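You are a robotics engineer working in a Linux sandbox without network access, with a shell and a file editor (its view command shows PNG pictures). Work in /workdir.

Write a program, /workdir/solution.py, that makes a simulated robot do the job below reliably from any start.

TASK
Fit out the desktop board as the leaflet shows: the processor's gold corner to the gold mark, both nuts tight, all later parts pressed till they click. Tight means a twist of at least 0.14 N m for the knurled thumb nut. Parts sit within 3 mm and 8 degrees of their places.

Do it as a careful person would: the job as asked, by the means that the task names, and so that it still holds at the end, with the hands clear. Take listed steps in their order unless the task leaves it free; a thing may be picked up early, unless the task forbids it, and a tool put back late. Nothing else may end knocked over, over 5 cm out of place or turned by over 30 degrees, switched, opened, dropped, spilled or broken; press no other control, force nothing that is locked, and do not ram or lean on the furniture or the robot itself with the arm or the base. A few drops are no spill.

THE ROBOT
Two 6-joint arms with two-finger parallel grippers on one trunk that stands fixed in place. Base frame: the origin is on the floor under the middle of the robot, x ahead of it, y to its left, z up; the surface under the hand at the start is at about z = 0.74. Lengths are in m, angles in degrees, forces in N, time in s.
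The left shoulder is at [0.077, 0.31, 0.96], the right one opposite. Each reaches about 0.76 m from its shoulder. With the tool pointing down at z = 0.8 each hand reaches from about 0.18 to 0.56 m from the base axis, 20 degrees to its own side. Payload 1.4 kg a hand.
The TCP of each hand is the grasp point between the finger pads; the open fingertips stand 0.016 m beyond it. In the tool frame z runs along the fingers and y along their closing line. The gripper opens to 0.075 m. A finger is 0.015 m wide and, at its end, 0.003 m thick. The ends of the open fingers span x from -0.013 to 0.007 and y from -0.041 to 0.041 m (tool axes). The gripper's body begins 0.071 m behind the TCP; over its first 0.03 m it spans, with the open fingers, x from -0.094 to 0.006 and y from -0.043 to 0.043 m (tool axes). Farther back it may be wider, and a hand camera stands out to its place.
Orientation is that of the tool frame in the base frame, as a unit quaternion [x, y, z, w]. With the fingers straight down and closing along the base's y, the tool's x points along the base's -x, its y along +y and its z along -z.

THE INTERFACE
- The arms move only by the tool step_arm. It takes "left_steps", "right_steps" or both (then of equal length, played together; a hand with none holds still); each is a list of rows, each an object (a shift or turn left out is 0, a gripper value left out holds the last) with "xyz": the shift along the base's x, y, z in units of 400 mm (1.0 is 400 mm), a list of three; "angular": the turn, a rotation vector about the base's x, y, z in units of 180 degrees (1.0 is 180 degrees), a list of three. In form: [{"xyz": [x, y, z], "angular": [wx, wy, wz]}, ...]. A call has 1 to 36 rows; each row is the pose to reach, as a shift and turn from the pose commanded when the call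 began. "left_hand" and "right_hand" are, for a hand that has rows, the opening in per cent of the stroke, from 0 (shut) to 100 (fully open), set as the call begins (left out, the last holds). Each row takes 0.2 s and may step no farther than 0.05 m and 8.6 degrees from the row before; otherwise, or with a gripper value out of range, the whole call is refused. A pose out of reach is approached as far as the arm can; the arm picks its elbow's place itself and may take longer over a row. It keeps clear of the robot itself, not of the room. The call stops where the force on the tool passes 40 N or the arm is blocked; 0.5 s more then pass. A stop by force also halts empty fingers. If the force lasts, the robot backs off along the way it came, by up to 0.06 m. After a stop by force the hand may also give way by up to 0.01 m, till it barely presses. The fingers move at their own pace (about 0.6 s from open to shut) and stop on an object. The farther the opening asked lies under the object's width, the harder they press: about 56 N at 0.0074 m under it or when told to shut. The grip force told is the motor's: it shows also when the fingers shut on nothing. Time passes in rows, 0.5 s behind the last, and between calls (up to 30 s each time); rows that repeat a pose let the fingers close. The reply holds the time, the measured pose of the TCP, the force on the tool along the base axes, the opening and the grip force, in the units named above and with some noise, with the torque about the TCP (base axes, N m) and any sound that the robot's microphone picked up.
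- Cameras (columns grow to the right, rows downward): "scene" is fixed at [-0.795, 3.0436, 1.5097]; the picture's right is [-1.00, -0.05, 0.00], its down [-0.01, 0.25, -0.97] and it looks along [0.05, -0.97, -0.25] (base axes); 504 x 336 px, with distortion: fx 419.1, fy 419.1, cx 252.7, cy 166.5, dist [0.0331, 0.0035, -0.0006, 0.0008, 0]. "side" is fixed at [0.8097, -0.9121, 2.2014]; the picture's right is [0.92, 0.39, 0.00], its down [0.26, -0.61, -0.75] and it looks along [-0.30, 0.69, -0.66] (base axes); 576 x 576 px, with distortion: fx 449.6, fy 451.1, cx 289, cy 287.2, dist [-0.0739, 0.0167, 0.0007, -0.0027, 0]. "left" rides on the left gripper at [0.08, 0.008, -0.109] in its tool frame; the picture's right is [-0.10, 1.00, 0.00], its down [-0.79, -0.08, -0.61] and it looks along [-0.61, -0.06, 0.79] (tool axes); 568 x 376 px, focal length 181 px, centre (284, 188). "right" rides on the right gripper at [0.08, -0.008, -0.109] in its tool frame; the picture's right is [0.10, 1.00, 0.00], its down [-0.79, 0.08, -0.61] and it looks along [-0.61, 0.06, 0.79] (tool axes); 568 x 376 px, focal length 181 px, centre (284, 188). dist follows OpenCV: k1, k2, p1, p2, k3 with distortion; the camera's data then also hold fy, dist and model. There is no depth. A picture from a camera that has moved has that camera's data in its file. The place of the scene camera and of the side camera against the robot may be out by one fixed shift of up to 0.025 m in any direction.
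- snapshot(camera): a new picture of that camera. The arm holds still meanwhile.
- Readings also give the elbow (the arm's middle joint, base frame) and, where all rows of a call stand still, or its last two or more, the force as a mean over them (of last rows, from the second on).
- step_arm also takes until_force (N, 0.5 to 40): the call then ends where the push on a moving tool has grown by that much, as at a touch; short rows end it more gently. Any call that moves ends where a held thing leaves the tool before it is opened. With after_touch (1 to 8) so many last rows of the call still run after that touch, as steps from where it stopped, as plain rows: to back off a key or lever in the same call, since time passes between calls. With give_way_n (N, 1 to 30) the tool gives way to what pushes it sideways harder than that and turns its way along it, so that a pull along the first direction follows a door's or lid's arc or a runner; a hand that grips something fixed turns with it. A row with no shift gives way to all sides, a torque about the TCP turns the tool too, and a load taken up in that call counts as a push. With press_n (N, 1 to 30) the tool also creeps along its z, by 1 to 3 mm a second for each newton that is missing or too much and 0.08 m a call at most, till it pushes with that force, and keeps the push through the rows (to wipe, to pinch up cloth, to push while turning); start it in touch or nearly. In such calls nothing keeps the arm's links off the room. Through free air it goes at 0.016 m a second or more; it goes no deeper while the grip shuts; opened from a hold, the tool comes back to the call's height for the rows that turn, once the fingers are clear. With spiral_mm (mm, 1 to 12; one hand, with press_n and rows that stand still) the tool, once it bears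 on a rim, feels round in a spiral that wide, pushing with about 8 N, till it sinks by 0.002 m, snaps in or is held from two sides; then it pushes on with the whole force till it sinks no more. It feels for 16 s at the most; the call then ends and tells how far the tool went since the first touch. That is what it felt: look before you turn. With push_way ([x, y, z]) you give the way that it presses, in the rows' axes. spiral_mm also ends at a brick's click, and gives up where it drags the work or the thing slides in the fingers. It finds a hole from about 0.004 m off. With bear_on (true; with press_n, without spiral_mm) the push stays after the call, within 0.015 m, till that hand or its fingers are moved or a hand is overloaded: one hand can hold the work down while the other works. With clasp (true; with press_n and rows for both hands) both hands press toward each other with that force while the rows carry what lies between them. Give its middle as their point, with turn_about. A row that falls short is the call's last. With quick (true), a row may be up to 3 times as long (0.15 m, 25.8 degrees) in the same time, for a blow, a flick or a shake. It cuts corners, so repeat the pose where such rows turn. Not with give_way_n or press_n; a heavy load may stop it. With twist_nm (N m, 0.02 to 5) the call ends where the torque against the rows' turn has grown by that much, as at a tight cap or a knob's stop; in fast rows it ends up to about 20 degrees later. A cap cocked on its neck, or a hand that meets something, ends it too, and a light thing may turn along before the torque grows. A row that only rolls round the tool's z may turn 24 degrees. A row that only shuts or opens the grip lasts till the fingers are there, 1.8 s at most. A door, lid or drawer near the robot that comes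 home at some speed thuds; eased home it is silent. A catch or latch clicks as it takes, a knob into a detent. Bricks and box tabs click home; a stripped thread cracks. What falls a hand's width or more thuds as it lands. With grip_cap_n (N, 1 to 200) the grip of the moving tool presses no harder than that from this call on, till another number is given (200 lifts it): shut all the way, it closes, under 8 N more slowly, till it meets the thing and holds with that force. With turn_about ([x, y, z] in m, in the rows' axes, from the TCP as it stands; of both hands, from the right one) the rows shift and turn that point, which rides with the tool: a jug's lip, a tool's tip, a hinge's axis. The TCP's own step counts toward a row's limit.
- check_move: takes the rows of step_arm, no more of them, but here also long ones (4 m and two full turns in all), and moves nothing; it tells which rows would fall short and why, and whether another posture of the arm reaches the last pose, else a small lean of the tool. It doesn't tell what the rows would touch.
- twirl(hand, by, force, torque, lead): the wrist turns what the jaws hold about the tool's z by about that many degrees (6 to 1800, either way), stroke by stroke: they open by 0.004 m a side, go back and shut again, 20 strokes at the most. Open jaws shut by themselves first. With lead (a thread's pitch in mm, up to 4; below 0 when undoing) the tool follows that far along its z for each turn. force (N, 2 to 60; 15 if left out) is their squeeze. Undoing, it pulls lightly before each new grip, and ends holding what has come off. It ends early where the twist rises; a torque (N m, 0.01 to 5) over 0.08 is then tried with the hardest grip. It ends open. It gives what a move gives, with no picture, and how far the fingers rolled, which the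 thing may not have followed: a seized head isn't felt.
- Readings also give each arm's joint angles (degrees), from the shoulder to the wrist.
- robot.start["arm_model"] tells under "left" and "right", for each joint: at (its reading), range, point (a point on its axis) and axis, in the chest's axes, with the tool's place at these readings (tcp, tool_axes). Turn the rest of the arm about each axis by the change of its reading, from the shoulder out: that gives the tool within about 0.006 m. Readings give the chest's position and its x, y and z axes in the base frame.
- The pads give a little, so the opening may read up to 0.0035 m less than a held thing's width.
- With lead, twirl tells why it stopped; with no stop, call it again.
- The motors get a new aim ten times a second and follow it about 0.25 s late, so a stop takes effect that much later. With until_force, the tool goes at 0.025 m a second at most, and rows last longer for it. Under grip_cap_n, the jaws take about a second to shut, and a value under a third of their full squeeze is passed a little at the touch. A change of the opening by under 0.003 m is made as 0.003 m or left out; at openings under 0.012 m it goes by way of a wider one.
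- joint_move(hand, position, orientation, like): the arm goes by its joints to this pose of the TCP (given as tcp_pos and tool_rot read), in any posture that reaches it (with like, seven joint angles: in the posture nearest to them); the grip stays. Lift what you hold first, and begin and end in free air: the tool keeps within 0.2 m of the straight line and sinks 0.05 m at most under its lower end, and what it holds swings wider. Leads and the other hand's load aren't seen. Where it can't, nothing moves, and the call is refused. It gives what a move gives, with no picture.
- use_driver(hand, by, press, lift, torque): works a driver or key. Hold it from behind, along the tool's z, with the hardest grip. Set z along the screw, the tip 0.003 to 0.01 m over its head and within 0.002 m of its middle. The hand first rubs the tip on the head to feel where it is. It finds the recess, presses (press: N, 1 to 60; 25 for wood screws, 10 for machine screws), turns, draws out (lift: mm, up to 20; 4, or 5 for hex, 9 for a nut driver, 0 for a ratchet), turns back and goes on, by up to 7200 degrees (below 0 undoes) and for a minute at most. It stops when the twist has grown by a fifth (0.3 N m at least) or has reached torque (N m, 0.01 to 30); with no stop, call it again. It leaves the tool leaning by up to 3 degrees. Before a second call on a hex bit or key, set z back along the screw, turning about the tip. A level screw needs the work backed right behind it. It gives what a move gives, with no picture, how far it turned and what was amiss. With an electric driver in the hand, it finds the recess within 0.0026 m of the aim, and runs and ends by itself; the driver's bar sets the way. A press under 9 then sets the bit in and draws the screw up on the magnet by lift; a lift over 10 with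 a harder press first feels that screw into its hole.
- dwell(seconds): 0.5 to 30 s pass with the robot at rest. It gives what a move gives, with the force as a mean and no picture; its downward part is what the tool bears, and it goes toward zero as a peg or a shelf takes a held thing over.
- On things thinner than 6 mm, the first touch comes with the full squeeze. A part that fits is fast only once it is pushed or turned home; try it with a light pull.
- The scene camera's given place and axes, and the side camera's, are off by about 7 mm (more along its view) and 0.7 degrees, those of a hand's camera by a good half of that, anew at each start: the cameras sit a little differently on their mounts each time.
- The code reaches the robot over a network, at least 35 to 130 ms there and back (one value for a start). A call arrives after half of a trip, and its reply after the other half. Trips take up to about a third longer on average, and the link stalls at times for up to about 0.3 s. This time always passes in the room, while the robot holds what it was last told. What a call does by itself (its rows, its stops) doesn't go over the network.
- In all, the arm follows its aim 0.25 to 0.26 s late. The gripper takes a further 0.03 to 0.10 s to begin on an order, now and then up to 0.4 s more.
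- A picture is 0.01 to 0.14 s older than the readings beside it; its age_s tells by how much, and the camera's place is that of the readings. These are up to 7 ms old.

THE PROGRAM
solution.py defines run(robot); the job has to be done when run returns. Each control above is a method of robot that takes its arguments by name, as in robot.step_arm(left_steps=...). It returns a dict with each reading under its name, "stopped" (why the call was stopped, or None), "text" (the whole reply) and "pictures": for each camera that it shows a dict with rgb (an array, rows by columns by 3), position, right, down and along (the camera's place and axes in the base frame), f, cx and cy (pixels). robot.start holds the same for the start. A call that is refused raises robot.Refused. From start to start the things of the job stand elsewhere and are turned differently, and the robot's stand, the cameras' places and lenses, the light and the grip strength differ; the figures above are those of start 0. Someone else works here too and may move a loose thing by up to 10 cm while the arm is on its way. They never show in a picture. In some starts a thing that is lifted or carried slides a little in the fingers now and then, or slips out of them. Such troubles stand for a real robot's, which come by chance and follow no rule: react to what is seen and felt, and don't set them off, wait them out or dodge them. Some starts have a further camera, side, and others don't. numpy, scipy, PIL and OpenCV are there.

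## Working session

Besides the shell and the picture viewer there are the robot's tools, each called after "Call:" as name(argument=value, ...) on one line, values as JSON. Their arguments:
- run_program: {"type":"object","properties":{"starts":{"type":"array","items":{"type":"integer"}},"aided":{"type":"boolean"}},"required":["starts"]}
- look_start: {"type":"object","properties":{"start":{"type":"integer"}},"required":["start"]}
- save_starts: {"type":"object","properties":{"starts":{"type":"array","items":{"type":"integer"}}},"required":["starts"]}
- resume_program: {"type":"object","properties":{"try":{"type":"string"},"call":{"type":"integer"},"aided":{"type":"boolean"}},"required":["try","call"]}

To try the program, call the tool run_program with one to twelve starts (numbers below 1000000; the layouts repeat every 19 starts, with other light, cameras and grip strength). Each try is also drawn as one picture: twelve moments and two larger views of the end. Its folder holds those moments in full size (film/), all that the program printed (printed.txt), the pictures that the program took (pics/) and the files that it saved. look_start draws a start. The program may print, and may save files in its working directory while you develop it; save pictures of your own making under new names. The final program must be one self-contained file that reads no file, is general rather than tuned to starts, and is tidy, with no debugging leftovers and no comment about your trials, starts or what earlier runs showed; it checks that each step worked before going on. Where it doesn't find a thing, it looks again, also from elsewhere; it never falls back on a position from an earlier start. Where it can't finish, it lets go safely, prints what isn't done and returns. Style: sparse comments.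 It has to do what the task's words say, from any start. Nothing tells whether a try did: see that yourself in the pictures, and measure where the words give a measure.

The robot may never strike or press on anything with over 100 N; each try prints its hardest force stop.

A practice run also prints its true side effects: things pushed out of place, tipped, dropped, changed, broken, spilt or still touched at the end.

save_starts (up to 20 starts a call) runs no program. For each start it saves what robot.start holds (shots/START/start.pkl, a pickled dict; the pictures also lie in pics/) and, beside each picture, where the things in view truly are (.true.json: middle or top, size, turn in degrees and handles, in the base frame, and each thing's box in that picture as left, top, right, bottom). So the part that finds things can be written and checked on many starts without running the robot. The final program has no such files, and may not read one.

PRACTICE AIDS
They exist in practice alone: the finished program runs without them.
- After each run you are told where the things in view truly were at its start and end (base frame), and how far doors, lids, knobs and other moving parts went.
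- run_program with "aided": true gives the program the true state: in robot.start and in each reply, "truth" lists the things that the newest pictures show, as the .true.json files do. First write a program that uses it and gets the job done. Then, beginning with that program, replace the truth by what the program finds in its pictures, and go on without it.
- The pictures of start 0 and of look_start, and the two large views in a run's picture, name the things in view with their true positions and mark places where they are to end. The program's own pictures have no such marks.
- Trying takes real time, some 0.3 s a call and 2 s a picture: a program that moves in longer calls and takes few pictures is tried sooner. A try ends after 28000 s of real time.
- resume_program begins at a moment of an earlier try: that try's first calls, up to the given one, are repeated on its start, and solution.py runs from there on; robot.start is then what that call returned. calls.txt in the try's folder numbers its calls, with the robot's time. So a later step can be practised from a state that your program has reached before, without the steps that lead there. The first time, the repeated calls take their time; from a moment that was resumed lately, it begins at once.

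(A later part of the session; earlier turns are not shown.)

```bash
cd /workdir && cat src/p_seat.py src/m_hand.py
```

```text
# ---------------------------------------------------------------- seating

SEARCH = MM * np.array([(0, 0, 0)] * 2 + [(r * np.cos(a), r * np.sin(a), 0) for r, a in zip(
    0.6 * np.sqrt(np.arange(2, 24)), np.arange(22) * 137.5 * DEG)])
NUT_OPENING, PITCH, STROKE_STEP, LOOSE_TURNS, MOST_TURNS = 0.032, 0.0008, 6.9 * DEG, 5.9, 12


class Fitter(Handler):
    """Sets parts into their seats, presses them home and turns the nuts."""

    def line_up(self, hand, entry, terrain, board):
        """Brings the part just over its entry, so that the shoulder alone will lower it in. Tells the board's pose if it could."""
        def miss():
            point = apply(board, entry[:3, 3])
            swing, gap = jacobian(hand.side, hand.q, point)[:3, 1], hand.load[:3, 3] - point
            turn = difference(hand.load, board @ entry)[3:]
            askew = max(abs(turn[2]) * hand.part.kind.foot - 0.0006, 0) + 0.012 * max(norm(turn[:2]) - 2 * DEG, 0)
            note('line up', (gap - swing * gap[2] / swing[2])[:2], gap[2], askew)
            return norm(gap - swing * gap[2] / swing[2]) + max(-gap[2], 0) + max(gap[2] - 0.008, 0) + askew

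        for tries in range(10):
            goal = board @ entry @ inv(hand.grasp.G[0])
            if self.cal.reach(hand.side, goal)[1] < -DEG:
                return None
            q = self.cal.readings(hand.side, goal)
            q[1] += 0.004 / jacobian(hand.side, q, apply(board, entry[:3, 3]))[2, 1]
            hand.run_in(self.cal.tool(hand.side, q), terrain)
            if miss() < 0.0011 + 0.0001 * tries:
                board = self.sight_seat(hand)[0]
                if miss() < 0.0007 + 0.0001 * tries:
                    break
        return board if miss() < 0.005 else None

    def seating(self, hand, terrain, board, near=None):
        """The cost of bringing the held part home in its present grasp, if need be but for a last press, and the best seat."""
        seats = hand.part.seat @ np.vstack([hand.part.kind.seatings, hand.part.kind.cants])
        extra = 0 if near is None else np.where(abs(seats - near).max((1, 2)) < 0.22, 0, np.inf)
        for short in (0, 0.002):
            cost, k = rate_seats(self.cal, hand.side, hand.grasp, shifted(board @ seats, short * Z), terrain, extra)
            if np.isfinite(cost[0]):
                break
        return cost + 1500 * short, seats[k[0]]

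    def present(self, hand, entry, terrain):
        """Holds the part over its entry, where both cameras make it out. Tells the board's pose."""
        self.go(hand, shifted(self.scene.board @ entry, 0.02 * Z) @ inv(hand.grasp.G[0]), terrain)
        places, scores = [], []
        for tries in range(4):
            if tries < 3:
                self.watch(hand, shifted(hand.tool, -0.018 * Z), terrain, places)
            else:
                hand.other.travel(places[np.argmax(scores)], terrain)
            board, fit = self.sight_seat(hand, True)
            places.append(hand.other.tool)
            scores.append(fit.look + fit.share / 2)
            if not self.watching or scores[-1] > 0.72 - 0.05 * tries or tries == 2 and np.argmax(scores) == 2:
                break
        if scores[-1] < 0.5:
            raise Stuck('the %s cannot be made out in the fingers' % hand.part.kind.name)
        return board

    def gone_in(self, hand, seat, depth, terrain, felt=None):
        """Looks whether the held part is inside its seat, or over it with the fingers resting on something: 1 if so, a half if it may be."""
        kind, seen = hand.part.kind, self.sight_seat(hand)[0]
        miss, shift = difference(hand.load, seen @ seat), self.scene.board @ inv(seen)
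        height, aside = miss[2] if felt is None else (felt + 2 * miss[2]) / 3, norm(miss[:2])
        room = terrain.clearance(shift @ hand.tool, opened(FINGER_BALLS, hand.opening))
        note('peck' if felt is not None else 'no click', felt, miss, room, err(hand.part, shift @ hand.load))
        if room < 0.0012 and aside < 0.0012 and height < depth + (0.004 if kind.broad else -0.001):
            return 1
        if felt is None:
            hand.part.presses += 1
            return int(height < depth + min(0.0006 * hand.part.presses - 0.0026, 0.0005) and aside < 0.0025)
        if height < max((depth + kind.stop) / 2 + 0.0005, 0.0036 * kind.clicks) and aside < 0.0025 + kind.clicks * (0.0017 + 0.003 * kind.broad):
            return 1
        return 0.5 * (height < depth and aside < 0.0015)

    def seat(self, hand, seat, terrain, offsets):
        """Tries to set the held part into a seat, which is given in the board's frame. Tells whether it went in and was let go."""
        part, kind = hand.part, hand.part.kind
        first = hand.grasp.G[0].copy()
        board = self.present(hand, shifted(seat, kind.entry * Z), terrain)
        for offset in offsets:
            distance, angle = kind.apart(hand.grasp.G[0], first)
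            if distance > 0.002 or angle > 3 * DEG:
                cost, seat = self.seating(hand, terrain, board, seat)
                if angle > 10 * DEG or np.isinf(cost[0]):
                    break
            level = seat[2, 3] < part.seat[2, 3] + 1e-6
            depth = kind.entry if level else JUST_INSIDE
            firm = level and kind.clicks and norm((apply(inv(hand.grasp.G[0]), ANCHOR))[:2]) < 0.035
            board = self.line_up(hand, shifted(seat, depth * Z + offset), terrain, board)
            if board is None:
                break
            point, clicks = apply(board, seat[:3, 3]), hand.clicks
            touch = hand.sink(hand.load[2, 3] - point[2] - depth + 0.001, point)
            home = self.cal.readings(hand.side, shifted(self.cal.tool(hand.side, touch), (kind.stop + 0.001 - depth) * Z))
            hand.push(point, (3, touch), (7.5, home))
            inside = hand.clicks > clicks or self.gone_in(hand, seat, depth, terrain, hand.load[2, 3] - point[2] + 0.0026)
            if inside and firm:
                hand.press((15, 22, 29), point, home, clicks)
            hand.relax(point)
            if inside == 1 and firm and hand.clicks == clicks:
                inside = self.gone_in(hand, seat, depth, terrain)
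            if inside == 1 or hand.clicks > clicks:
                self.release(hand, shifted(self.scene.board @ part.seat, kind.stop * Z), terrain, 'seated')
                part.fast, part.turns = hand.clicks > clicks, 0
                return True
            hand.glide(shifted(hand.tool, (point[2] + depth + 0.01 - hand.load[2, 3]) * Z))
        hand.glide(shifted(hand.tool, 0.02 * Z))
        return False

    def sits(self, part, view):
        """Looks whether a part that was let go sits in its seat, or so that a press can bring it home."""
        scene, kind, views = self.scene, part.kind, [view]
        high, askew = (kind.entry, 8 * DEG) if kind.clicks else (min(kind.entry / 2, 0.003), 3.5 * DEG)
        while True:
            view, hand = views[-1], self.hands[views[-1].side]
            self.board_in(hand, view)
            board = hand.board
            shift = board @ inv(scene.board)
            T, around = shift @ part.T, [(model, shift @ T) for model, T in scene.around([part])]
            doubts, both = [lying_doubt(part, T, *doubt) for doubt in ((0.7, 1.5, 2, 2), (4, 3, 8, 8))], [view] + self.side_views(hand, board)
            fit = seek(kind, T, *doubts, both, lambda v: v.hand + around)
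            miss = fit.T[:3, 3] - T[:3, 3]
            for view in both: note('sits', '%.2f/%.2f/%.1f' % (fit.look, fit.share, fit.seen) + '!' * fit.surprise, difference(fit.T, T), err(part, inv(shift) @ fit.T), view=view, show=[(part.model, fit.T)])
            if fit.sure and norm(miss[:2]) < (0.005 if kind.broad and kind.clicks else 0.002) and miss[2] < high and kind.apart(fit.T, T)[1] < askew:
                return True
            more = self.close_up(part, views) if len(views) < 3 else []
            if not more:
                break
            views += more
        part.T, part.state = inv(shift) @ fit.T if fit.sure else part.T, 'astray'
        return False

    def press_home(self, part):
        """Presses on a part with the shut fingers till it clicks. Tells the hand that did."""
        terrain, found = self.scene.terrain(), []
        top = part.T[:3, 3].copy()
        top[2] = terrain.height(top, 2)
        yaw, tilt, roll = [g.ravel() * DEG for g in np.meshgrid(np.arange(-30, 31, 15), np.arange(-20, 56, 5), np.arange(-90, 91, 30))]
        for hand in self.hands.values():
            R = pointing(np.arctan2(*(top - shoulder(hand.side))[1::-1]) + yaw, tilt, roll)
            T = pose(R, top - R @ TIP + np.outer(abs(R[:, 2, :2]) @ (0.00625, 0.0027), Z))
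            room = np.minimum(*[self.cal.reach(hand.side, shifted(T, rise * Z))[1] for rise in (0, 0.02)])
            free = terrain.clearance(shifted(T, 0.005 * Z), hand_balls(0)[12:])
            cost = np.where((room > DEG) & (free > 0.003), 2 * lack(room, 12 * DEG) + 2 * lack(free, 0.008), np.inf)
            cost += abs(tilt) + 0.3 * abs(roll) + abs(yaw * tilt) + 2 * norm(top - shoulder(hand.side))
            found.append((cost.min(), hand, T[cost.argmin()]))
        cost, hand, T = min(found, key=lambda f: f[0])
        if not np.isfinite(cost):
            raise Stuck('the %s is out of reach for a press' % part.kind.name)
        self.go(hand, shifted(T, 0.02 * Z), terrain, 0)
        self.look(hand)
        T, clicks = hand.board @ inv(self.scene.board) @ T, hand.clicks
        for tries in range(4):
            hand.run_in(shifted(T, 0.004 * Z), terrain)
            if norm(hand.tool[:2, 3] - T[:2, 3]) < 0.0015:
                break
        point = apply(T, TIP)
        home = hand.sink(hand.tool[2, 3] - T[2, 3], point)
        hand.push(point, (5, home))
        hand.press((15, 23, 30, 36, 41), point, home, clicks)
        hand.relax(point)
        hand.glide(shifted(hand.tool, 0.02 * Z))
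        part.fast = hand.clicks > clicks
        note('pressed', hand.side, T, part.fast)
        return hand

    def strokes(self, part, home):
        """The hand that can turn a nut the farthest at one go, and its poses in the nut's frame from first to last."""
        terrain, found = self.scene.terrain([part]), []
        for hand, depth, tilt in itertools.product(self.hands.values(), (0.012, 0.009, 0.006), np.arange(-20, 51, 5) * DEG):
            radial = np.arctan2(*(home[:3, 3] - shoulder(hand.side))[1::-1])
            R = pointing(radial + np.arange(22, -23, -1) * STROKE_STEP, tilt)
            T = pose(R, home[:3, 3] + (part.model.high[2] - depth) * Z - R @ ANCHOR)
            room = np.minimum(*[self.cal.reach(hand.side, shifted(T, rise * Z))[1] for rise in (0, 0.03)])
            free = terrain.clearance(T, hand_balls(NUT_OPENING))
            ease = np.minimum(room / (20 * DEG), free / 0.008)
            for count in (7, 11, 15, 19):
                least = np.lib.stride_tricks.sliding_window_view(ease, count).min(1)
                if least.max() > 0.2:
                    worth = np.log(count) - 2 * lack(least.max(), 1) + 60 * depth - 0.4 * abs(tilt)
                    found.append((worth, hand, inv(home) @ T[least.argmax():][:count]))
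        if not found:
            raise Stuck('the nut is out of reach')
        return max(found, key=lambda f: f[0])[1:]

    def screw(self, part, most):
        """Turns a nut stroke by stroke, till it has made so many turns or is tight."""
        home = self.scene.board @ part.seat
        hand, stroke = self.strokes(part, home)
        terrain, stops = self.scene.terrain(), 0
        height = lambda: max(part.kind.stop - PITCH * part.turns, 0)
        note('strokes', hand.side, len(stroke), home @ stroke[0])
        self.go(hand, shifted(home @ stroke[0], (height() + 0.03) * Z), terrain, NUT_OPENING)
        self.look(hand)
        place = pose(home[:3, :3], apply(hand.board, part.seat[:3, 3]))
        hand.run_in(shifted(place @ stroke[0], height() * Z), terrain, -Z, 0.02)
        while True:
            path = [self.cal.readings(hand.side, T) for T in shifted(place @ stroke, height() * Z)]
            gap = hand.tool[:3, 3] - self.cal.tool(hand.side, path[0])[:3, 3]
            if not hand.shut() or hand.opening < 0.012:
                part.state = 'astray'
                break
            start = hand.tool
            aims = [aim + hand.bearing(3, place[:3, 3], q) - hand.aim_for(q) for aim, q in zip(hand.ahead(path), path[1:])]
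            reply = hand.drive(aims, twist_nm=0.2 + 0.08 * stops)
            turned = -difference(hand.tool, start)[5]
            part.turns += turned / (2 * np.pi)
            note('stroke', gap, hand.opening, turned / DEG, reply[hand.side + '_ft_torque'][2] * 100, part.turns)
            stops = stops + 1 if 'torque' in (reply['stopped'] or '') else 0
            part.fast = stops >= (2 if part.turns > LOOSE_TURNS - 0.3 else 4)
            if part.fast or part.turns > most:
                break
            back = path[:max(int(turned / STROKE_STEP), 1)][::-1]
            hand.drive([hand.aim_for(hand.q)] * 3 + hand.ahead([hand.q] + back), opening=NUT_OPENING)
        hand.drive([hand.aim_for(hand.q)] * 3, opening=NUT_OPENING)
        hand.glide(shifted(hand.tool, 0.035 * Z))
        part.T = shifted(home, height() * Z)
        if part.turns > MOST_TURNS:
            part.state = 'astray'


# ---------------------------------------------------------------- moving a hand

SHUT, SHOULDER = 0.00005, np.eye(6)[1]


class Stuck(Exception):
    """A step can't be finished."""


class Slipped(Exception):
    """A part has left the fingers."""

    def __init__(self, hand):
        super().__init__()
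        self.hand = hand


class Hand(Arm):
    """An arm with its gripper, camera and load, in true terms."""

    RUN = DEG * np.array([1.2, 2.5, 2.2, 2.2, 2, 2])
    SIGNS = np.array(list(itertools.product((1, -1), repeat=6)))
    ROOM = 0.018

    def __init__(self, robot, side, cal):
        super().__init__(robot, side)
        self.cal, self.part, self.grasp, self.board = cal, None, None, None
        self.droop, self.runs, self.cast = np.zeros(6), 0, np.ones(3)
        self.parking = ik(side, pose(pointing(35 * SIDE[side] * DEG), (0.27, 0.45 * SIDE[side], 0.98)))[0]

    @property
    def tool(self):
        return self.cal.tool(self.side, self.q, self.lag)

    def tools(self, path):
        """The tool's poses along a path of readings."""
        return self.cal.tool(self.side, path)

    @property
    def load(self):
        """The pose of the held part."""
        return self.tool @ self.grasp.G[0]

    def balls(self, opening=None):
        balls = hand_balls(self.opening if opening is None else opening)
        if self.part is None:
            return balls
        return np.vstack([balls, np.pad(apply(self.grasp.G[0], self.part.kind.hull), ((0, 0), (0, 1)))])

    def room(self, path, terrain, opening=None, berth=0.015):
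        """The distance from things and, less a berth, from the other arm, along a path of readings."""
        if len(path) > 500:
            return np.concatenate([self.room(half, terrain, opening, berth) for half in np.array_split(path, 2)])
        tools, balls, other = self.tools(path), self.balls(opening), self.other
        links = np.pad(link_balls(self.side, path), ((0, 0), (0, 0), (0, 1)), constant_values=LINK_RADIUS)
        own = np.concatenate([np.dstack([apply(tools, balls[::3, :3]), np.tile(balls[::3, 3], (len(path), 1))]), links], 1)
        gaps = np.minimum(np.minimum(*hand_distance(apply(inv(other.tool), own[..., :3]), other.opening)),
                          norm(own[..., None, :3] - link_balls(other.side, other.q)).min(-1) - LINK_RADIUS)
        if other.part is not None:
            gaps = np.minimum(gaps, norm(own[..., None, :3] - apply(other.tool, other.balls()[-60::3, :3])).min(-1))
        mast = norm(own[..., :2]) - own[..., 3] - 0.09
        return np.min([terrain.headroom(tools, balls), (gaps - own[..., 3]).min(1) - berth, mast.min(1)], 0)

    def play(self, path, opening=None, **options):
        reply = super().play(path, opening, **options)
        if self.part is not None and opening is None and (self.opening < SHUT or 'left the' in (reply['stopped'] or '')):
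            raise Slipped(self)
        return reply

    def follow(self, aims, pace=1.0, **options):
        path = [self.aim]
        for aim in np.clip(aims, LOW - 1.5 * DEG, HIGH + 1.5 * DEG):
            path += self.ramp(path[-1], aim, pace)
        if abs(path[-1] - path[-2]).max() > 4 * DEG:
            path[-1:] = path[-2] + np.outer((0.6, 0.9, 1), path[-1] - path[-2])
        return self.play(path[1:], **options)

    def drive(self, aims, **options):
        """Goes through some aims. The other hand makes way if it is idle and the robot finds it too near."""
        reply, other = self.follow(aims, **options), self.other
        if 'other arm' in reply['text'] and self.part is not None and other.part is None:
            away = (shoulder(other.side) - other.tool[:3, 3]) * (1, 1, 0)
            other.follow(other.ahead(other.line(other.tool, shifted(other.tool, 0.03 * away / norm(away) + 0.02 * Z), 0.012)))
            reply = self.follow(aims[-1:], **options)
        return reply

    def ahead(self, path):
        """The aims that lead the joints along a path against their friction."""
        sag, band = friction(self.side, path[0])
        pull, aims = np.clip((self.aim - self.q - self.droop - sag) / band, -1, 1), []
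        for before, q in zip(path, path[1:]):
            pull = np.where(abs(q - before) < 0.02 * DEG, pull, np.sign(q - before))
            aims.append(self.aim_for(q, pull))
        return aims

    def aim_for(self, q, pull=0):
        sag, band = friction(self.side, q)
        return q + self.droop + sag + pull * band

    def line(self, start, end, step):
        """Readings along the straight way between two poses."""
        change = difference(end, start)
        shares = np.linspace(0, 1, 2 + int(max(norm(change[:3]) / step, norm(change[3:]) / (5 * DEG))))
        poses = np.array([moved(start, change * share) for share in shares])
        path = self.cal.reach(self.side, poses)[0]
        fixes = [self.cal.readings(self.side, poses[k]) - path[k] for k in (0, -1)]
        return path + fixes[0] + np.outer(shares, fixes[1] - fixes[0])

    def glide(self, T, step=0.008, **options):
        path = self.line(self.tool, T, step)
        path[0] = self.q
        return self.drive(self.ahead(path), **options)

    def way_up(self, q, terrain, opening):
        """Readings from q upward to where the hand is well clear of everything."""
        start = self.tools(q[None])[0]
        for lean in (0, 0.5, 1.5):
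            inward = (shoulder(self.side) - start[:3, 3]) * (1, 1, 0)
            path, reach = self.cal.reach(self.side, shifted(start, np.outer(np.arange(12) * 0.015, Z + lean * inward)))
            path += q - path[0]
            clear = terrain.headroom(self.tools(path), self.balls(opening)) > self.ROOM + 0.002
            if clear.any() and (reach[1:clear.argmax() + 1] > 0).all():
                return path[:clear.argmax() + 1]
        return path[:3]

    def route(self, start, goal, terrain, opening, detour):
        """Readings from start to goal that keep clear, by way of others if need be."""
        def room(*stops):
            least = self.room(np.array(stops), terrain, opening).min()
            for a, b in zip(stops, stops[1:]):
                if least > best[0]:
                    path = np.linspace(a, b, 3 + int(abs(b - a) @ (0.55, 0.55, 0.4, 0.25, 0.25, 0.15) / 0.02))
                    least = min(least, self.room(path, terrain, opening).min())
            return least

        needed = min(self.ROOM, self.room(np.array([start, goal]), terrain, opening).min() - 0.002)
        best, chance, rise = (-1, None), np.random.default_rng(detour), DEG * np.array([0, -22, 8, 0, 0, 0])
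        for size in [0] * (not detour) + list(np.linspace(0.2, 3, 70)) + list(np.linspace(0.05, 1.5, 60)):
            shake = chance.normal(size=(2, 6)) * DEG * (8, 5, 8, 10, 10, 15) * size
            ends = [start + (goal - start) * share for share in np.sort(chance.uniform(-0.1, 1.1, 2))]
            vias = np.clip(ends + rise * min(size, 1.3) + shake, np.maximum(LOW, -115 * DEG) + 8 * DEG, HIGH - 8 * DEG)
            stops = [start, *vias, goal] if size else [start, goal]
            best = max(best, (room(*stops), stops), key=lambda way: way[0])
            if best[0] > needed:
                break
        if best[0] < min(needed, 0.005):
            raise Stuck('the %s arm finds no free way' % self.side)
        return best[1]

    def travel(self, goal, terrain, opening=None):
        """Goes to a pose, or to joint readings, over everything on the way. Where the robot balks, it tries a slow detour."""
        goal = goal if goal.ndim == 1 else self.cal.readings(self.side, goal)
        self.board = None
        for detour in range(3):
            widest, self.droop, self.runs = max(self.opening, opening or 0), np.zeros(6), 0
            up, down = self.way_up(self.q, terrain, widest), self.way_up(goal, terrain, widest)[::-1]
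            across = self.route(up[-1], down[0], terrain, widest, detour)
            aims = self.ahead([*up, *across[1:], *down[1:]])
            if opening is not None and len(up) > 1:
                self.drive(aims[:len(up) - 1], rest=0)
                aims = aims[len(up) - 1:]
            reply = self.drive(aims, opening=opening, rest=4, pace=1 / (1 + detour))
            if self.adrift:
                self.stay()
            if not reply['stopped'] or 'out of reach' in reply['text'] and abs(self.q - goal).max() < 7 * DEG:
                return
            if 'out of reach' not in reply['text'] and detour:
                break
        raise Stuck('the %s arm met something on its way' % self.side)

    def park(self, terrain):
        if abs(self.q - self.parking).max() > 8 * DEG:
            self.travel(self.parking, terrain)

    def run_in(self, T, terrain, way=-Z, length=0.0):
        """Comes to a pose along a way. Each joint takes a run at it, since short moves stick."""
        if self.adrift:
            self.stay()
            self.droop, self.runs = np.zeros(6), 0
        path = self.line(shifted(T, -way * length), T, 0.004)
        moving = abs(path[-1] - path[0]) > 1 * DEG
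        path[:, ~moving] = path[-1, ~moving]
        trend = self.cal.readings(self.side, T) - self.cal.readings(self.side, shifted(T, -way * max(length, 0.01)))
        signs = self.SIGNS[((self.SIGNS * trend > 0) | ~(moving | (np.arange(6) == 1) & (way[2] < -0.9))).all(1)]
        runs = signs * np.maximum(self.RUN - abs(path[-1] - path[0]), 0.3 * self.RUN)
        tools = self.tools((path[0] - runs[:, None] * np.array([0.3, 0.6, 1])[:, None]).reshape(-1, 6))
        room = terrain.clearance(tools, self.balls()).reshape(len(runs), 3)
        back = tools[2::3, :3, 3] - T[:3, 3]
        cost = norm(np.cross(back, way)) + 0.5 * back @ way - 4 * np.minimum(room - (0.002, 0.004, 0.006), 0).sum(1)
        best = np.argmin(cost + (path[0, 2] - runs[:, 2] < LOW[2]))
        path += self.cal.readings(self.side, T, signs[best]) - path[-1]
        start = path[0] - runs[best]
        path = [*np.linspace(start, path[0], 5)[1:], *path[1:][:100 * bool(length)]]
        self.drive(self.ahead([self.q, start - runs[best] * 0.2]) * 2 + [self.aim_for(q, signs[best]) for q in path], rest=3)
        note('run', self.side, path[-1], self.q, signs[best], self.aim, self.part and self.part.kind.name)
        self.runs, self.adrift = self.runs + 1, self.adrift or abs(self.droop).max() > 1.9 * DEG
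        self.droop = np.clip(self.droop + np.clip(path[-1] - self.q, -1.5 * DEG, 1.5 * DEG) / min(self.runs + 1, 4), -2 * DEG, 2 * DEG)

    def bearing(self, force, point, q, pull=0):
        """The aim with which the arm, at the readings q, bears down on a point with a force."""
        return self.aim_for(q, pull) - force * jacobian(self.side, q, point)[2] / STIFFNESS

    def push(self, point, *stages):
        """Bears down lightly. Each stage gives a force and the readings at which it is meant."""
        aims = [self.aim]
        for force, q in stages:
            aims += list(aims[-1] + np.outer((0.35, 0.7, 1, 1), self.bearing(force, point, q, SHOULDER) - aims[-1]))
        self.drive(aims[1:-1])

    def press(self, forces, point, q, clicks):
        """Presses harder and harder till there has been a click, each time briefly, as the joints may not lag for long."""
        for force in forces:
            if self.clicks == clicks:
                hard, light = np.clip([self.bearing(f, point, q, SHOULDER) for f in (force, 5)], LOW - 1.5 * DEG, HIGH + 1.5 * DEG)
                reply = self.play(self.ramp(self.aim, hard, 2.8) + [hard] * 2 + self.ramp(hard, light, 2.8), rest=1, quick=True)
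                note('push', force, self.clicks - clicks)
                if reply['stopped']:
                    self.push(point, (5, q))

    def relax(self, point):
        """Takes the force off but for a light touch."""
        self.drive(np.linspace(self.aim, self.bearing(3, point, self.q), 4)[1:])

    def sink(self, height, point):
        """Lowers a point with the shoulder alone, which leaves the other joints as they are. It aims beyond, lest it stick."""
        start, goal = self.q, self.q - SHOULDER * height / jacobian(self.side, self.q, point)[2, 1]
        self.drive([self.aim_for(q, SHOULDER * pull) for q, pull in zip(np.linspace(self.q, goal, 5)[1:], (1.1, 1.25, 1.4, 1.55))])
        note('sink', '%.2f %.2f %.2f' % ((goal - start)[1] / DEG, (self.q - start)[1] / DEG, friction(self.side, goal)[1][1] / DEG))
        return goal

    def grip(self, opening, **options):
        self.play([self.aim], opening=opening, **options)

    def shut(self):
        """Closes the fingers. Tells whether they press on something."""
        for _ in range(3):
            self.grip(0)
            if self.reply[self.side + '_finger_force'] > 15:
                return self.opening > SHUT
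        return False

    def look(self):
        view, other = self.picture(), self.other
        view.other = other.tool, other.opening, link_balls(other.side, other.q)
        self.frame(view)
        return view

    def frame(self, view):
        """Places a picture's camera by the present calibration, and masks what it shows of the arms."""
        view.doubt = self.cal.predict(view)
        if view.board is not None:
            view.camera = self.cal.board @ inv(view.board)
            view.tool = view.camera @ inv(self.cal.mount(self.side))
        tool, opening, links = view.other
        view.hand = [(fingers(view.opening), view.tool), (fingers(opening), tool)]
        corners = 0.04 * np.array(list(itertools.product((-1, 1), repeat=3)))
        bodies = bodies_of([(palm(opening), tool), (CAMERA_CASE, tool)]) + [centre + corners for centre in links]
        view.arm = [body for body in bodies if apply(inv(view.camera), body)[:, 2].min() > 0]
        view.palm = outline_mask(view.camera, bodies_of([(palm(view.opening), view.tool)]), 3)
        view.blocked = view.palm | outline_mask(view.camera, view.arm, 3)
        balance(view, self.cast, self.cal.board)
        self.cast = view.gain
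```

```bash
cd /workdir && cat src/n_look.py
```

```text
# ---------------------------------------------------------------- looking

LOOK_ALIKE = {'thumb nut', 'buzzer'}
HARD_TO_SEE = {'long heat sink', 'drive heat sink', 'clock cell', 'video card'}


def about(T, point, covariance):
    """The covariance of a pose from one about a point, both in the outer axes."""
    A = carry(T[:3, 3] - point)
    return A @ covariance @ A.T


def lying_doubt(part, T, across, up, tilt, yaw):
    if part.sight is not part.kind:
        tilt, yaw = 0.2, 0.8
    return about(T, apply(T, part.model.middle), spread(np.array([across, across, up]), np.array([tilt, tilt, yaw])))


def uncover(view, point):
    """Leaves only so much of the other arm masked as is nearer than a point."""
    eye = view.camera[:3, 3]
    view.blocked = view.palm | outline_mask(view.camera, [body for body in view.arm if norm(body.mean(0) - eye) < norm(point - eye)], 3)


class Lookout:
    """Both hands as carriers of cameras."""

    def __init__(self, robot):
        self.cal = Calibration({side: nominal_mount(side) for side in SIDE})
        self.hands = {side: Hand(robot, side, self.cal) for side in SIDE}
        for side, hand in self.hands.items():
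            hand.other = self.hands[OTHER[side]]
        self.steps, self.scene, self.watching = leaflet(), None, False
        self.kinds = [kind for step in self.steps for kind in step]

    def go(self, hand, T, terrain, opening=None):
        self.watching = False
        hand.other.park(terrain)
        hand.travel(T, terrain, opening)

    def sight_fingers(self, view):
        """Tells the calibration where the camera sits, from the fingers in its picture."""
        camera, blocked = view.camera, view.blocked
        view.camera, view.blocked = self.cal.mount(view.side), blocked | (np.arange(HEIGHT) >= 232)[:, None]
        fit = Fit(fingers(view.opening), np.eye(4), spread(8, 0.8), [view],
                  rounds=(1, 1) if self.cal.fingers[view.side] else (3, 2, 1, 1))
        if fit.share > 0.6:
            noise = np.linalg.inv(fit.information + np.linalg.inv(spread(30, 5))) + spread(0.2, 0.2)
            self.cal.add_fingers(view.side, inv(view.camera) @ fit.T, np.linalg.inv(noise))
            self.cal.solve()
        view.camera, view.blocked = camera, blocked

    def sight_board(self, hand):
        """Takes a picture for the calibration and for finding things."""
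        view, cal = hand.look(), self.cal
        self.sight_fingers(view)
        hand.frame(view)
        if cal.sightings[hand.side]:
            fit = Fit(BOARD, cal.board, 4 * view.doubt, [view], view.hand, (2, 1, 1))
        else:
            fit = max((Fit(BOARD, cal.board, view.doubt, [view], view.hand, (3, 2, 2, 1, 1), T)
                       for T in search_board(view)[:2] + [cal.board]), key=lambda f: f.share)
        note('sight', hand.side, fit.share, fit.count)
        if fit.share > 0.55 and fit.count > 60:
            cal.add_board(view, fit)
            view.board = inv(view.camera) @ fit.T
            cal.solve(3)
        return view

    def board_in(self, hand, view):
        """Fits the board to a picture. The hand keeps the last pose that it made out from its present place."""
        scene, held = self.scene, [(h.part.model, h.load) for h in self.hands.values() if h.part is not None]
        start, fits = scene.board if hand.board is None else hand.board, []
        shift = start @ inv(scene.board)
        others = view.hand + held + [(model, shift @ T) for model, T in scene.things()]
        for doubt, rounds in ((spread(1, 0.1), (2, 1, 1)), (spread(4, 0.4), (4, 3, 2, 1, 1))):
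            if not fits or fits[0].share < 0.58:
                fits.append(Fit(BOARD, scene.board, 4 * view.doubt + doubt, [view], others, rounds, start))
        fit = max(fits, key=lambda f: f.share + 0.03 * (f is fits[0]))
        hand.board = fit.T if fit.share > 0.33 and fit.count > 40 else start
        note('board', fit.share, fit.count, difference(fit.T, scene.board), len(fits))
        return fit

    def look(self, hand):
        """A picture taken in free air, which also serves the calibration."""
        view = hand.look()
        fit = self.board_in(hand, view)
        if fit.share > 0.6 and fit.count > 150:
            relative = inv(view.camera) @ fit.T
            self.cal.add_board(view, fit)
            self.cal.solve(1)
            hand.frame(view)
            hand.board = view.camera @ relative
        return view

    def unsteadiness(self, view, T):
        """The covariance of a pose, as a picture shows it, that comes from the doubt about the camera's place."""
        return about(T, self.cal.board[:3, 3], view.doubt)

    def viewpoints(self, hand, terrain, target, distance):
        """Free poses of the tool that show a place, each with its readings and the cost of its distance and posture."""
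        radial, mount = np.arctan2(*(target - shoulder(hand.side))[1::-1]), self.cal.mount(hand.side)
        yaw, tilt, roll, right, down, far = np.random.default_rng(0).uniform(
            (-50 * DEG, -20 * DEG, -108 * DEG, -0.8, -0.75, 0), (50 * DEG, 70 * DEG, 108 * DEG, 0.8, -0.2, 1), (12000, 6)).T
        R, far = pointing(radial + yaw, tilt, roll), 1 + 1.3 * far ** 2
        sight = (R @ mount[:3, :3] @ np.c_[right, down, 1 + 0 * far][..., None])[..., 0]
        sight /= norm(sight)[:, None]
        T = pose(R, target - sight * (distance * far)[:, None] - R @ mount[:3, 3])
        q, room = self.cal.reach(hand.side, T)
        cost = 2 * (far - 1) + 0.6 * right ** 2 + 2 * (down + 0.3) ** 2 + 0.1 * norm(q - hand.q) + 0.1 * abs(roll)
        ok = np.flatnonzero(room > 6 * DEG)
        for balls in (hand.balls(0.075)[::7], hand.balls(0.075)):
            ok = ok[terrain.headroom(T[ok], balls) > hand.ROOM + 0.001]
        return T[ok], q[ok], cost[ok], sight[ok]

    def viewpoint(self, hand, terrain, target, distance, unlike=(), along=Z):
        """The cost and the tool's pose for a steep, free view of a place, unlike some others and fairly along an axis."""
        T, _, cost, sight = self.viewpoints(hand, terrain, target, distance)
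        ray = target - sight[:, None] * np.linspace(0.03, distance, 25)[:, None]
        cost = cost + 4 * (1 + sight[:, 2]) + 3 * (terrain.distance(ray).min(1) < 0.003) + 6 * lack(abs(sight @ along), 0.75)
        for view in unlike:
            cost += 3 * lack(norm(target - sight * distance - view.camera[:3, 3]), distance)
        return (cost.min(), T[cost.argmin()]) if len(cost) else (np.inf, None)

    def crossing_view(self, holder, tool, terrain, unlike=()):
        """The other tool's pose for a view of the held part that adds the most to the holder's own, if there is one."""
        hand, kind, load = holder.other, holder.part.kind, tool @ holder.grasp.G[0]
        target, mount = apply(load, kind.model.middle * (1, 1, 0.7)), self.cal.mount(holder.other.side)
        T, q, cost, sight = self.viewpoints(hand, terrain, target, 0.13 + 0.5 * kind.radius)
        own = target - (tool @ self.cal.mount(holder.side))[:3, 3]
        cost = cost / 2 - np.log(1.01 - (sight @ own / norm(own)) ** 2) + 2 * lack(-sight[:, 2], 0.5)
        for other in unlike:
            cost += 4 * lack(norm((T @ mount)[:, :3, 3] - (other @ mount)[:3, 3]), 0.12)
        ok = np.argsort(cost)
        ok = ok[hand.room(q[ok], terrain, 0.075, 0.035) > hand.ROOM][:600] if len(ok) else ok
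        seen = in_view(kind, load, (T[ok] @ mount)[:, :3, 3], [(tool, holder.opening)], terrain)
        return T[ok[np.argmin(cost[ok] - 2 * np.log(seen + 0.01))]] if len(ok) else None

    def table_places(self, side):
        return apply(self.cal.board, np.array([(0.12, 0.2, 0), (0.2, 0.3, 0), (0.08, 0.37, 0), (-0.16, 0.33, 0), (-0.17, 0.1, 0)]) * (1, SIDE[side], 1))

    def survey(self):
        cal, views = self.cal, []
        overhead = Terrain([], 0.83)
        self.hands['left'].drive([self.hands['left'].parking])
        for side in ('right', 'left'):
            hand, s = self.hands[side], SIDE[side]
            hand.travel(pose(pointing(-15 * s * DEG, 25 * DEG), (0.44, 0.09 * s - 0.05, 0.95)), overhead)
            views.append(self.sight_board(hand))
            for yaw, tilt, roll, (x, y, z) in ((45, 10, -50, (-0.07, 0.07, 0.9)), (10, 45, 20, (0.05, 0.09, 0.9)),
                                               (30, 15, 80, (-0.08, 0.1, 0.91))):
                T = pose(pointing(-s * yaw * DEG, tilt * DEG, -s * roll * DEG), cal.board[:3, 3] * (1, 1, 0) + (x, s * y, z))
                while cal.reach(side, T)[1] < 6 * DEG:
                    T = shifted(T, 0.03 * (shoulder(side) - T[:3, 3]) * (1, 1, 0))
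                hand.travel(T, overhead)
                views.append(self.sight_board(hand))
            if len(cal.sightings[side]) < 2:
                raise Stuck('the board was not found')
            terrain = Terrain([(Model([box((160, 400), 640, (0, 300), WHITE)]), cal.board)], 0.825)
            for place in self.table_places(side):
                hand.travel(self.viewpoint(hand, terrain, place, 0.22)[1], terrain)
                views.append(self.sight_board(hand))
            hand.park(terrain)
        for view in views:
            self.hands[view.side].frame(view)
        self.scene = Scene(cal.board, self.kinds, views)
        self.take_stock(views)

    def take_stock(self, views):
        """Finds all loose parts anew, with closer looks at what is in doubt or was out of sight."""
        scene, visited = self.scene, [np.zeros(3)]
        loose = [part for part in scene.parts if part.state == 'loose']
        scene.find(loose, views)
        for rounds in range(4):
            before = len(views)
            note('stock', ' '.join('%s(%d,%d)%.2f' % (p.kind.name[:6], *p.middle[:2] * 1e3, p.trust) if p.T is not None else p.kind.name + '?' for p in loose))
            for part in loose:
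                if part.T is not None and part.trust < (1 if part.kind.name in LOOK_ALIKE else 0.45):
                    close = self.close_up(part, ())
                    views = views + close
                    if close and not self.examine(part, close):
                        part.trust = 0
            if rounds < 3 and any(part.trust < 0.3 for part in loose):
                scene.find([part for part in loose if part.trust < 0.3], views)
                for place in sorted(scene.unexplained(views), key=lambda p: p[1]) * any(part.trust < 0.3 for part in loose):
                    if norm(np.array(visited) - place).min() > 0.045:
                        visited.append(place)
                        views = views + self.glance(place, 0.16)
                scene.find([part for part in loose if part.trust < 0.3], views)
            if len(views) == before:
                break
        return views

    def glance(self, place, distance, *wishes):
        """A picture of a place from close by, with the free hand that sees it best, as a list of one or none."""
        terrain = self.scene.terrain()
        (_, T), hand = min(((self.viewpoint(hand, terrain, place, distance, *wishes), hand) for hand in self.hands.values()
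                            if hand.part is None), key=lambda o: o[0][0] + norm(place - shoulder(o[1].side)))
        if T is None:
            return []
        self.go(hand, T, terrain, 0.075)
        return [self.look(hand)]

    def close_up(self, part, unlike):
        along = part.T[:3, 2] if part.kind.name == 'buzzer' else Z
        return self.glance(part.middle, 0.125 + 0.7 * part.kind.radius, unlike, along)

    def best_fit(self, part, views, place, reach, but):
        """The merit of the part's best fit near a place, which is over 1 if it passes, and its pose."""
        scene, kind, around = self.scene, part.kind, self.scene.around(but)
        others, guesses = lambda view: view.hand + around, [(part.T, 1)]
        doubts = {'home': ((3, 0.7, 0.5, 1.5), (7, 1, 2, 3)), 'astray': ((2, 2, 3, 3), (6, 4, 12, 12)),
                  'loose': ((3, 0.7, 1.5, 6), (5, 1, 4, 12))}[part.state]
        known = part.trust == 1 and part.T is not None and norm(part.middle - place) < 0.001
        if part.state == 'loose' and not (known and kind.name == 'clock cell'):
            found = scene.search(kind, views, place, reach + 0.15 * kind.radius, scene.hider(but), 4)
            guesses = [(scene.settle(kind, T), share) for T, _, share in found if share > max(0.12, found[0][2] - 0.25)]
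            if known and all(kind.apart(T, part.T)[1] > 15 * DEG for T, _ in guesses):
                guesses.append((part.T, max(found[0][2] - 0.1, 0.15)))
        fits = [(seek(part.sight, T, *[lying_doubt(part, T, *doubt) + self.unsteadiness(views[0], T) for doubt in doubts], views, others), share)
                for T, share in guesses]
        fits.sort(key=lambda f: -f[0].worth - 0.5 * f[1] - 0.08 * kind.lies_as_usual(f[0].T))
        note('examine', kind.name, [(f.look, f.share, share) for f, share in fits], fits and fits[0][0].T, fits and err(part, fits[0][0].T), view=views[-1], show=[(part.model, f.T) for f, _ in fits])
        if not fits or not fits[0][0].sure or fits[0][0].look + fits[0][1] / 2 < 0.65 - 0.15 * known:
            return 0, None
        fit = fits[0][0]
        still = known and np.less(kind.apart(fit.T, part.T), (0.005, 10 * DEG)).all()
        strict = part.state == 'loose' and kind.name not in HARD_TO_SEE and not still
        return (fit.look + fit.share / 2) / (0.95 if strict else 0.72), dot_up(kind, fit.T, views, others)

    def examine(self, part, views):
        """Sets the part's pose from close pictures, or that of another part that turns out to lie there. Tells whether it is there."""
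        place, rivals = part.middle, {}
        found = [(*self.best_fit(part, views, place, 0.006, [part]), part)]
        if part.state == 'loose' and found[0][0] < 1.25:
            for other in sorted(self.scene.parts, key=lambda p: -p.trust):
                alike = {part.kind.name, other.kind.name} <= LOOK_ALIKE
                if other.state == 'loose' and other.kind is not part.kind and (alike or other.T is None and other.kind.name not in HARD_TO_SEE):
                    rivals[other.kind] = other
            found += [(*self.best_fit(other, views, place, 0.014, [part, other]), other) for other in rivals.values()]
        merit, T, winner = max(found, key=lambda f: f[0] - 0.12 * (f[2] is not part))
        if merit < 1 + 0.12 * (winner is not part):
            return False
        winner.T, winner.trust = T, 1
        if winner is not part:
            part.decoys.append(place)
            part.lose(part.last)
        return winner is part

    def confirm(self, part, views):
        """Looks closely at where the part should be, and sets its pose. Tells whether it is there."""
        unlike = [view for view in views if norm(view.camera[:3, 3] - part.middle) < 0.2 + part.kind.radius]
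        for _ in range(2):
            close = self.close_up(part, unlike) if part.T is not None else []
            views += close
            unlike += close
            self.scene.review(close, part)
            if close and self.examine(part, close):
                self.scene.find_missing(close, 0.3)
                return True
        return False

    def wider_looks(self, last):
        """More and more pictures round a place and then of the whole table, each time with the least share that is worth a look."""
        if last is not None:
            yield self.glance(last, 0.26), 0.35
            yield [view for shift in 0.08 * np.array([X, Y, -X, -Y]) for view in self.glance(last + shift, 0.2)], 0.2
        for least in (0.15, 0.1):
            views = [view for side in SIDE for place in self.table_places(side) for view in self.glance(place, 0.1 + 0.8 * least)]
            yield self.take_stock(views), least

    def locate(self, part):
        """Sets the part's pose from close by. Where it isn't found, the search goes wider and wider."""
        scene, views = self.scene, []
        if part.T is not None:
            last, trusted = part.middle, part.trust == 1 or part.state != 'loose'
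            if self.confirm(part, views):
                return
            if part.state == 'home':
                pad = scene.pads[part.home[0]][1]
                views += [view for x in (-0.08, 0.08) for view in self.glance(apply(pad, x * X), 0.24)]
                scene.find_pad(part.home[0], views, scene.grounds(views))
                note('pad', difference(scene.pads[part.home[0]][1], pad))
                if self.confirm(part, views):
                    return
            part.decoys += [last] * (not trusted)
            part.lose(last)
        last = part.last
        for more, least in self.wider_looks(last):
            views += more
            for _ in range(2):
                if part.T is None:
                    scene.find_missing(views[-24:], least)
                    note('refind', least, part.T)
                if part.T is not None:
                    place = part.middle
                    if self.confirm(part, views):
                        return
                    part.decoys.append(place)
                    part.lose(last)
            part.decoys = part.decoys * (least > 0.15)
        raise Stuck('the %s was not found' % part.kind.name)

    def in_hand(self, hand, views, around):
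        """Measures how the hand holds its part. The first view is its own."""
        kind, tool, n = hand.part.kind, views[0].tool, len(views)
        axes, T, others = np.kron(np.eye(2), tool[:3, :3]), tool @ hand.prior, lambda view: view.hand + around
        doubts = [about(T, apply(tool, ANCHOR), axes @ spread(np.array(shift), np.array(angle)) @ axes.T) for shift, angle in (
            ((1.2 * n, 0.4, n), (0.5 * n, 1.5, 0.5 * n)), ((4, 0.6, 4), (3, 7, 3)))]
        for view in views:
            uncover(view, apply(T, kind.model.middle))
        fit = seek(kind, T, *doubts, views, others)
        for view in views: note('in hand', '%.2f/%.2f/%.1f' % (fit.look, fit.share, fit.seen) + '!' * fit.surprise, difference(inv(tool) @ fit.T, hand.prior), view=view, show=[(hand.part.model, fit.T)])
        if fit.surprise and not fit.sure:
            hand.grasp.G[0] = hand.prior
            return fit
        righted = dot_up(kind, fit.T, views, others)
        hand.grasp.G[0] = inv(tool) @ righted
        if fit.surprise or righted is not fit.T:
            hand.prior = hand.grasp.G[0].copy()
        return fit

    def watch(self, holder, tool, terrain, unlike=()):
        """Sets the free hand where its camera shows the held part from another side."""
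        hand, T = holder.other, self.crossing_view(holder, tool, terrain, unlike)
        note('watch', T)
        self.watching = T is not None
        if self.watching:
            hand.travel(T, terrain, 0.075)

    def side_views(self, hand, board):
        """The watching hand's picture, if there is one, placed to agree with this pose of the board."""
        if not self.watching:
            return []
        view = hand.other.look()
        fit = self.board_in(hand.other, view)
        shift = board @ inv(hand.other.board)
        view.camera, view.hand[0] = shift @ view.camera, (view.hand[0][0], shift @ view.tool)
        return [view] * bool(fit.share > 0.45 and fit.count > 80)

    def sight_seat(self, hand, free=False):
        """Measures the held part and the board together. Tells the board's pose and the part's fit."""
        view, scene = self.look(hand) if free else hand.look(), self.scene
        if not free:
            self.board_in(hand, view)
        board = hand.board
        seated = [(p.model, board @ inv(scene.board) @ p.T) for p in scene.parts if p.state == 'seated']
        return board, self.in_hand(hand, [view] + self.side_views(hand, board), [(BOARD, board)] + seated)
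```

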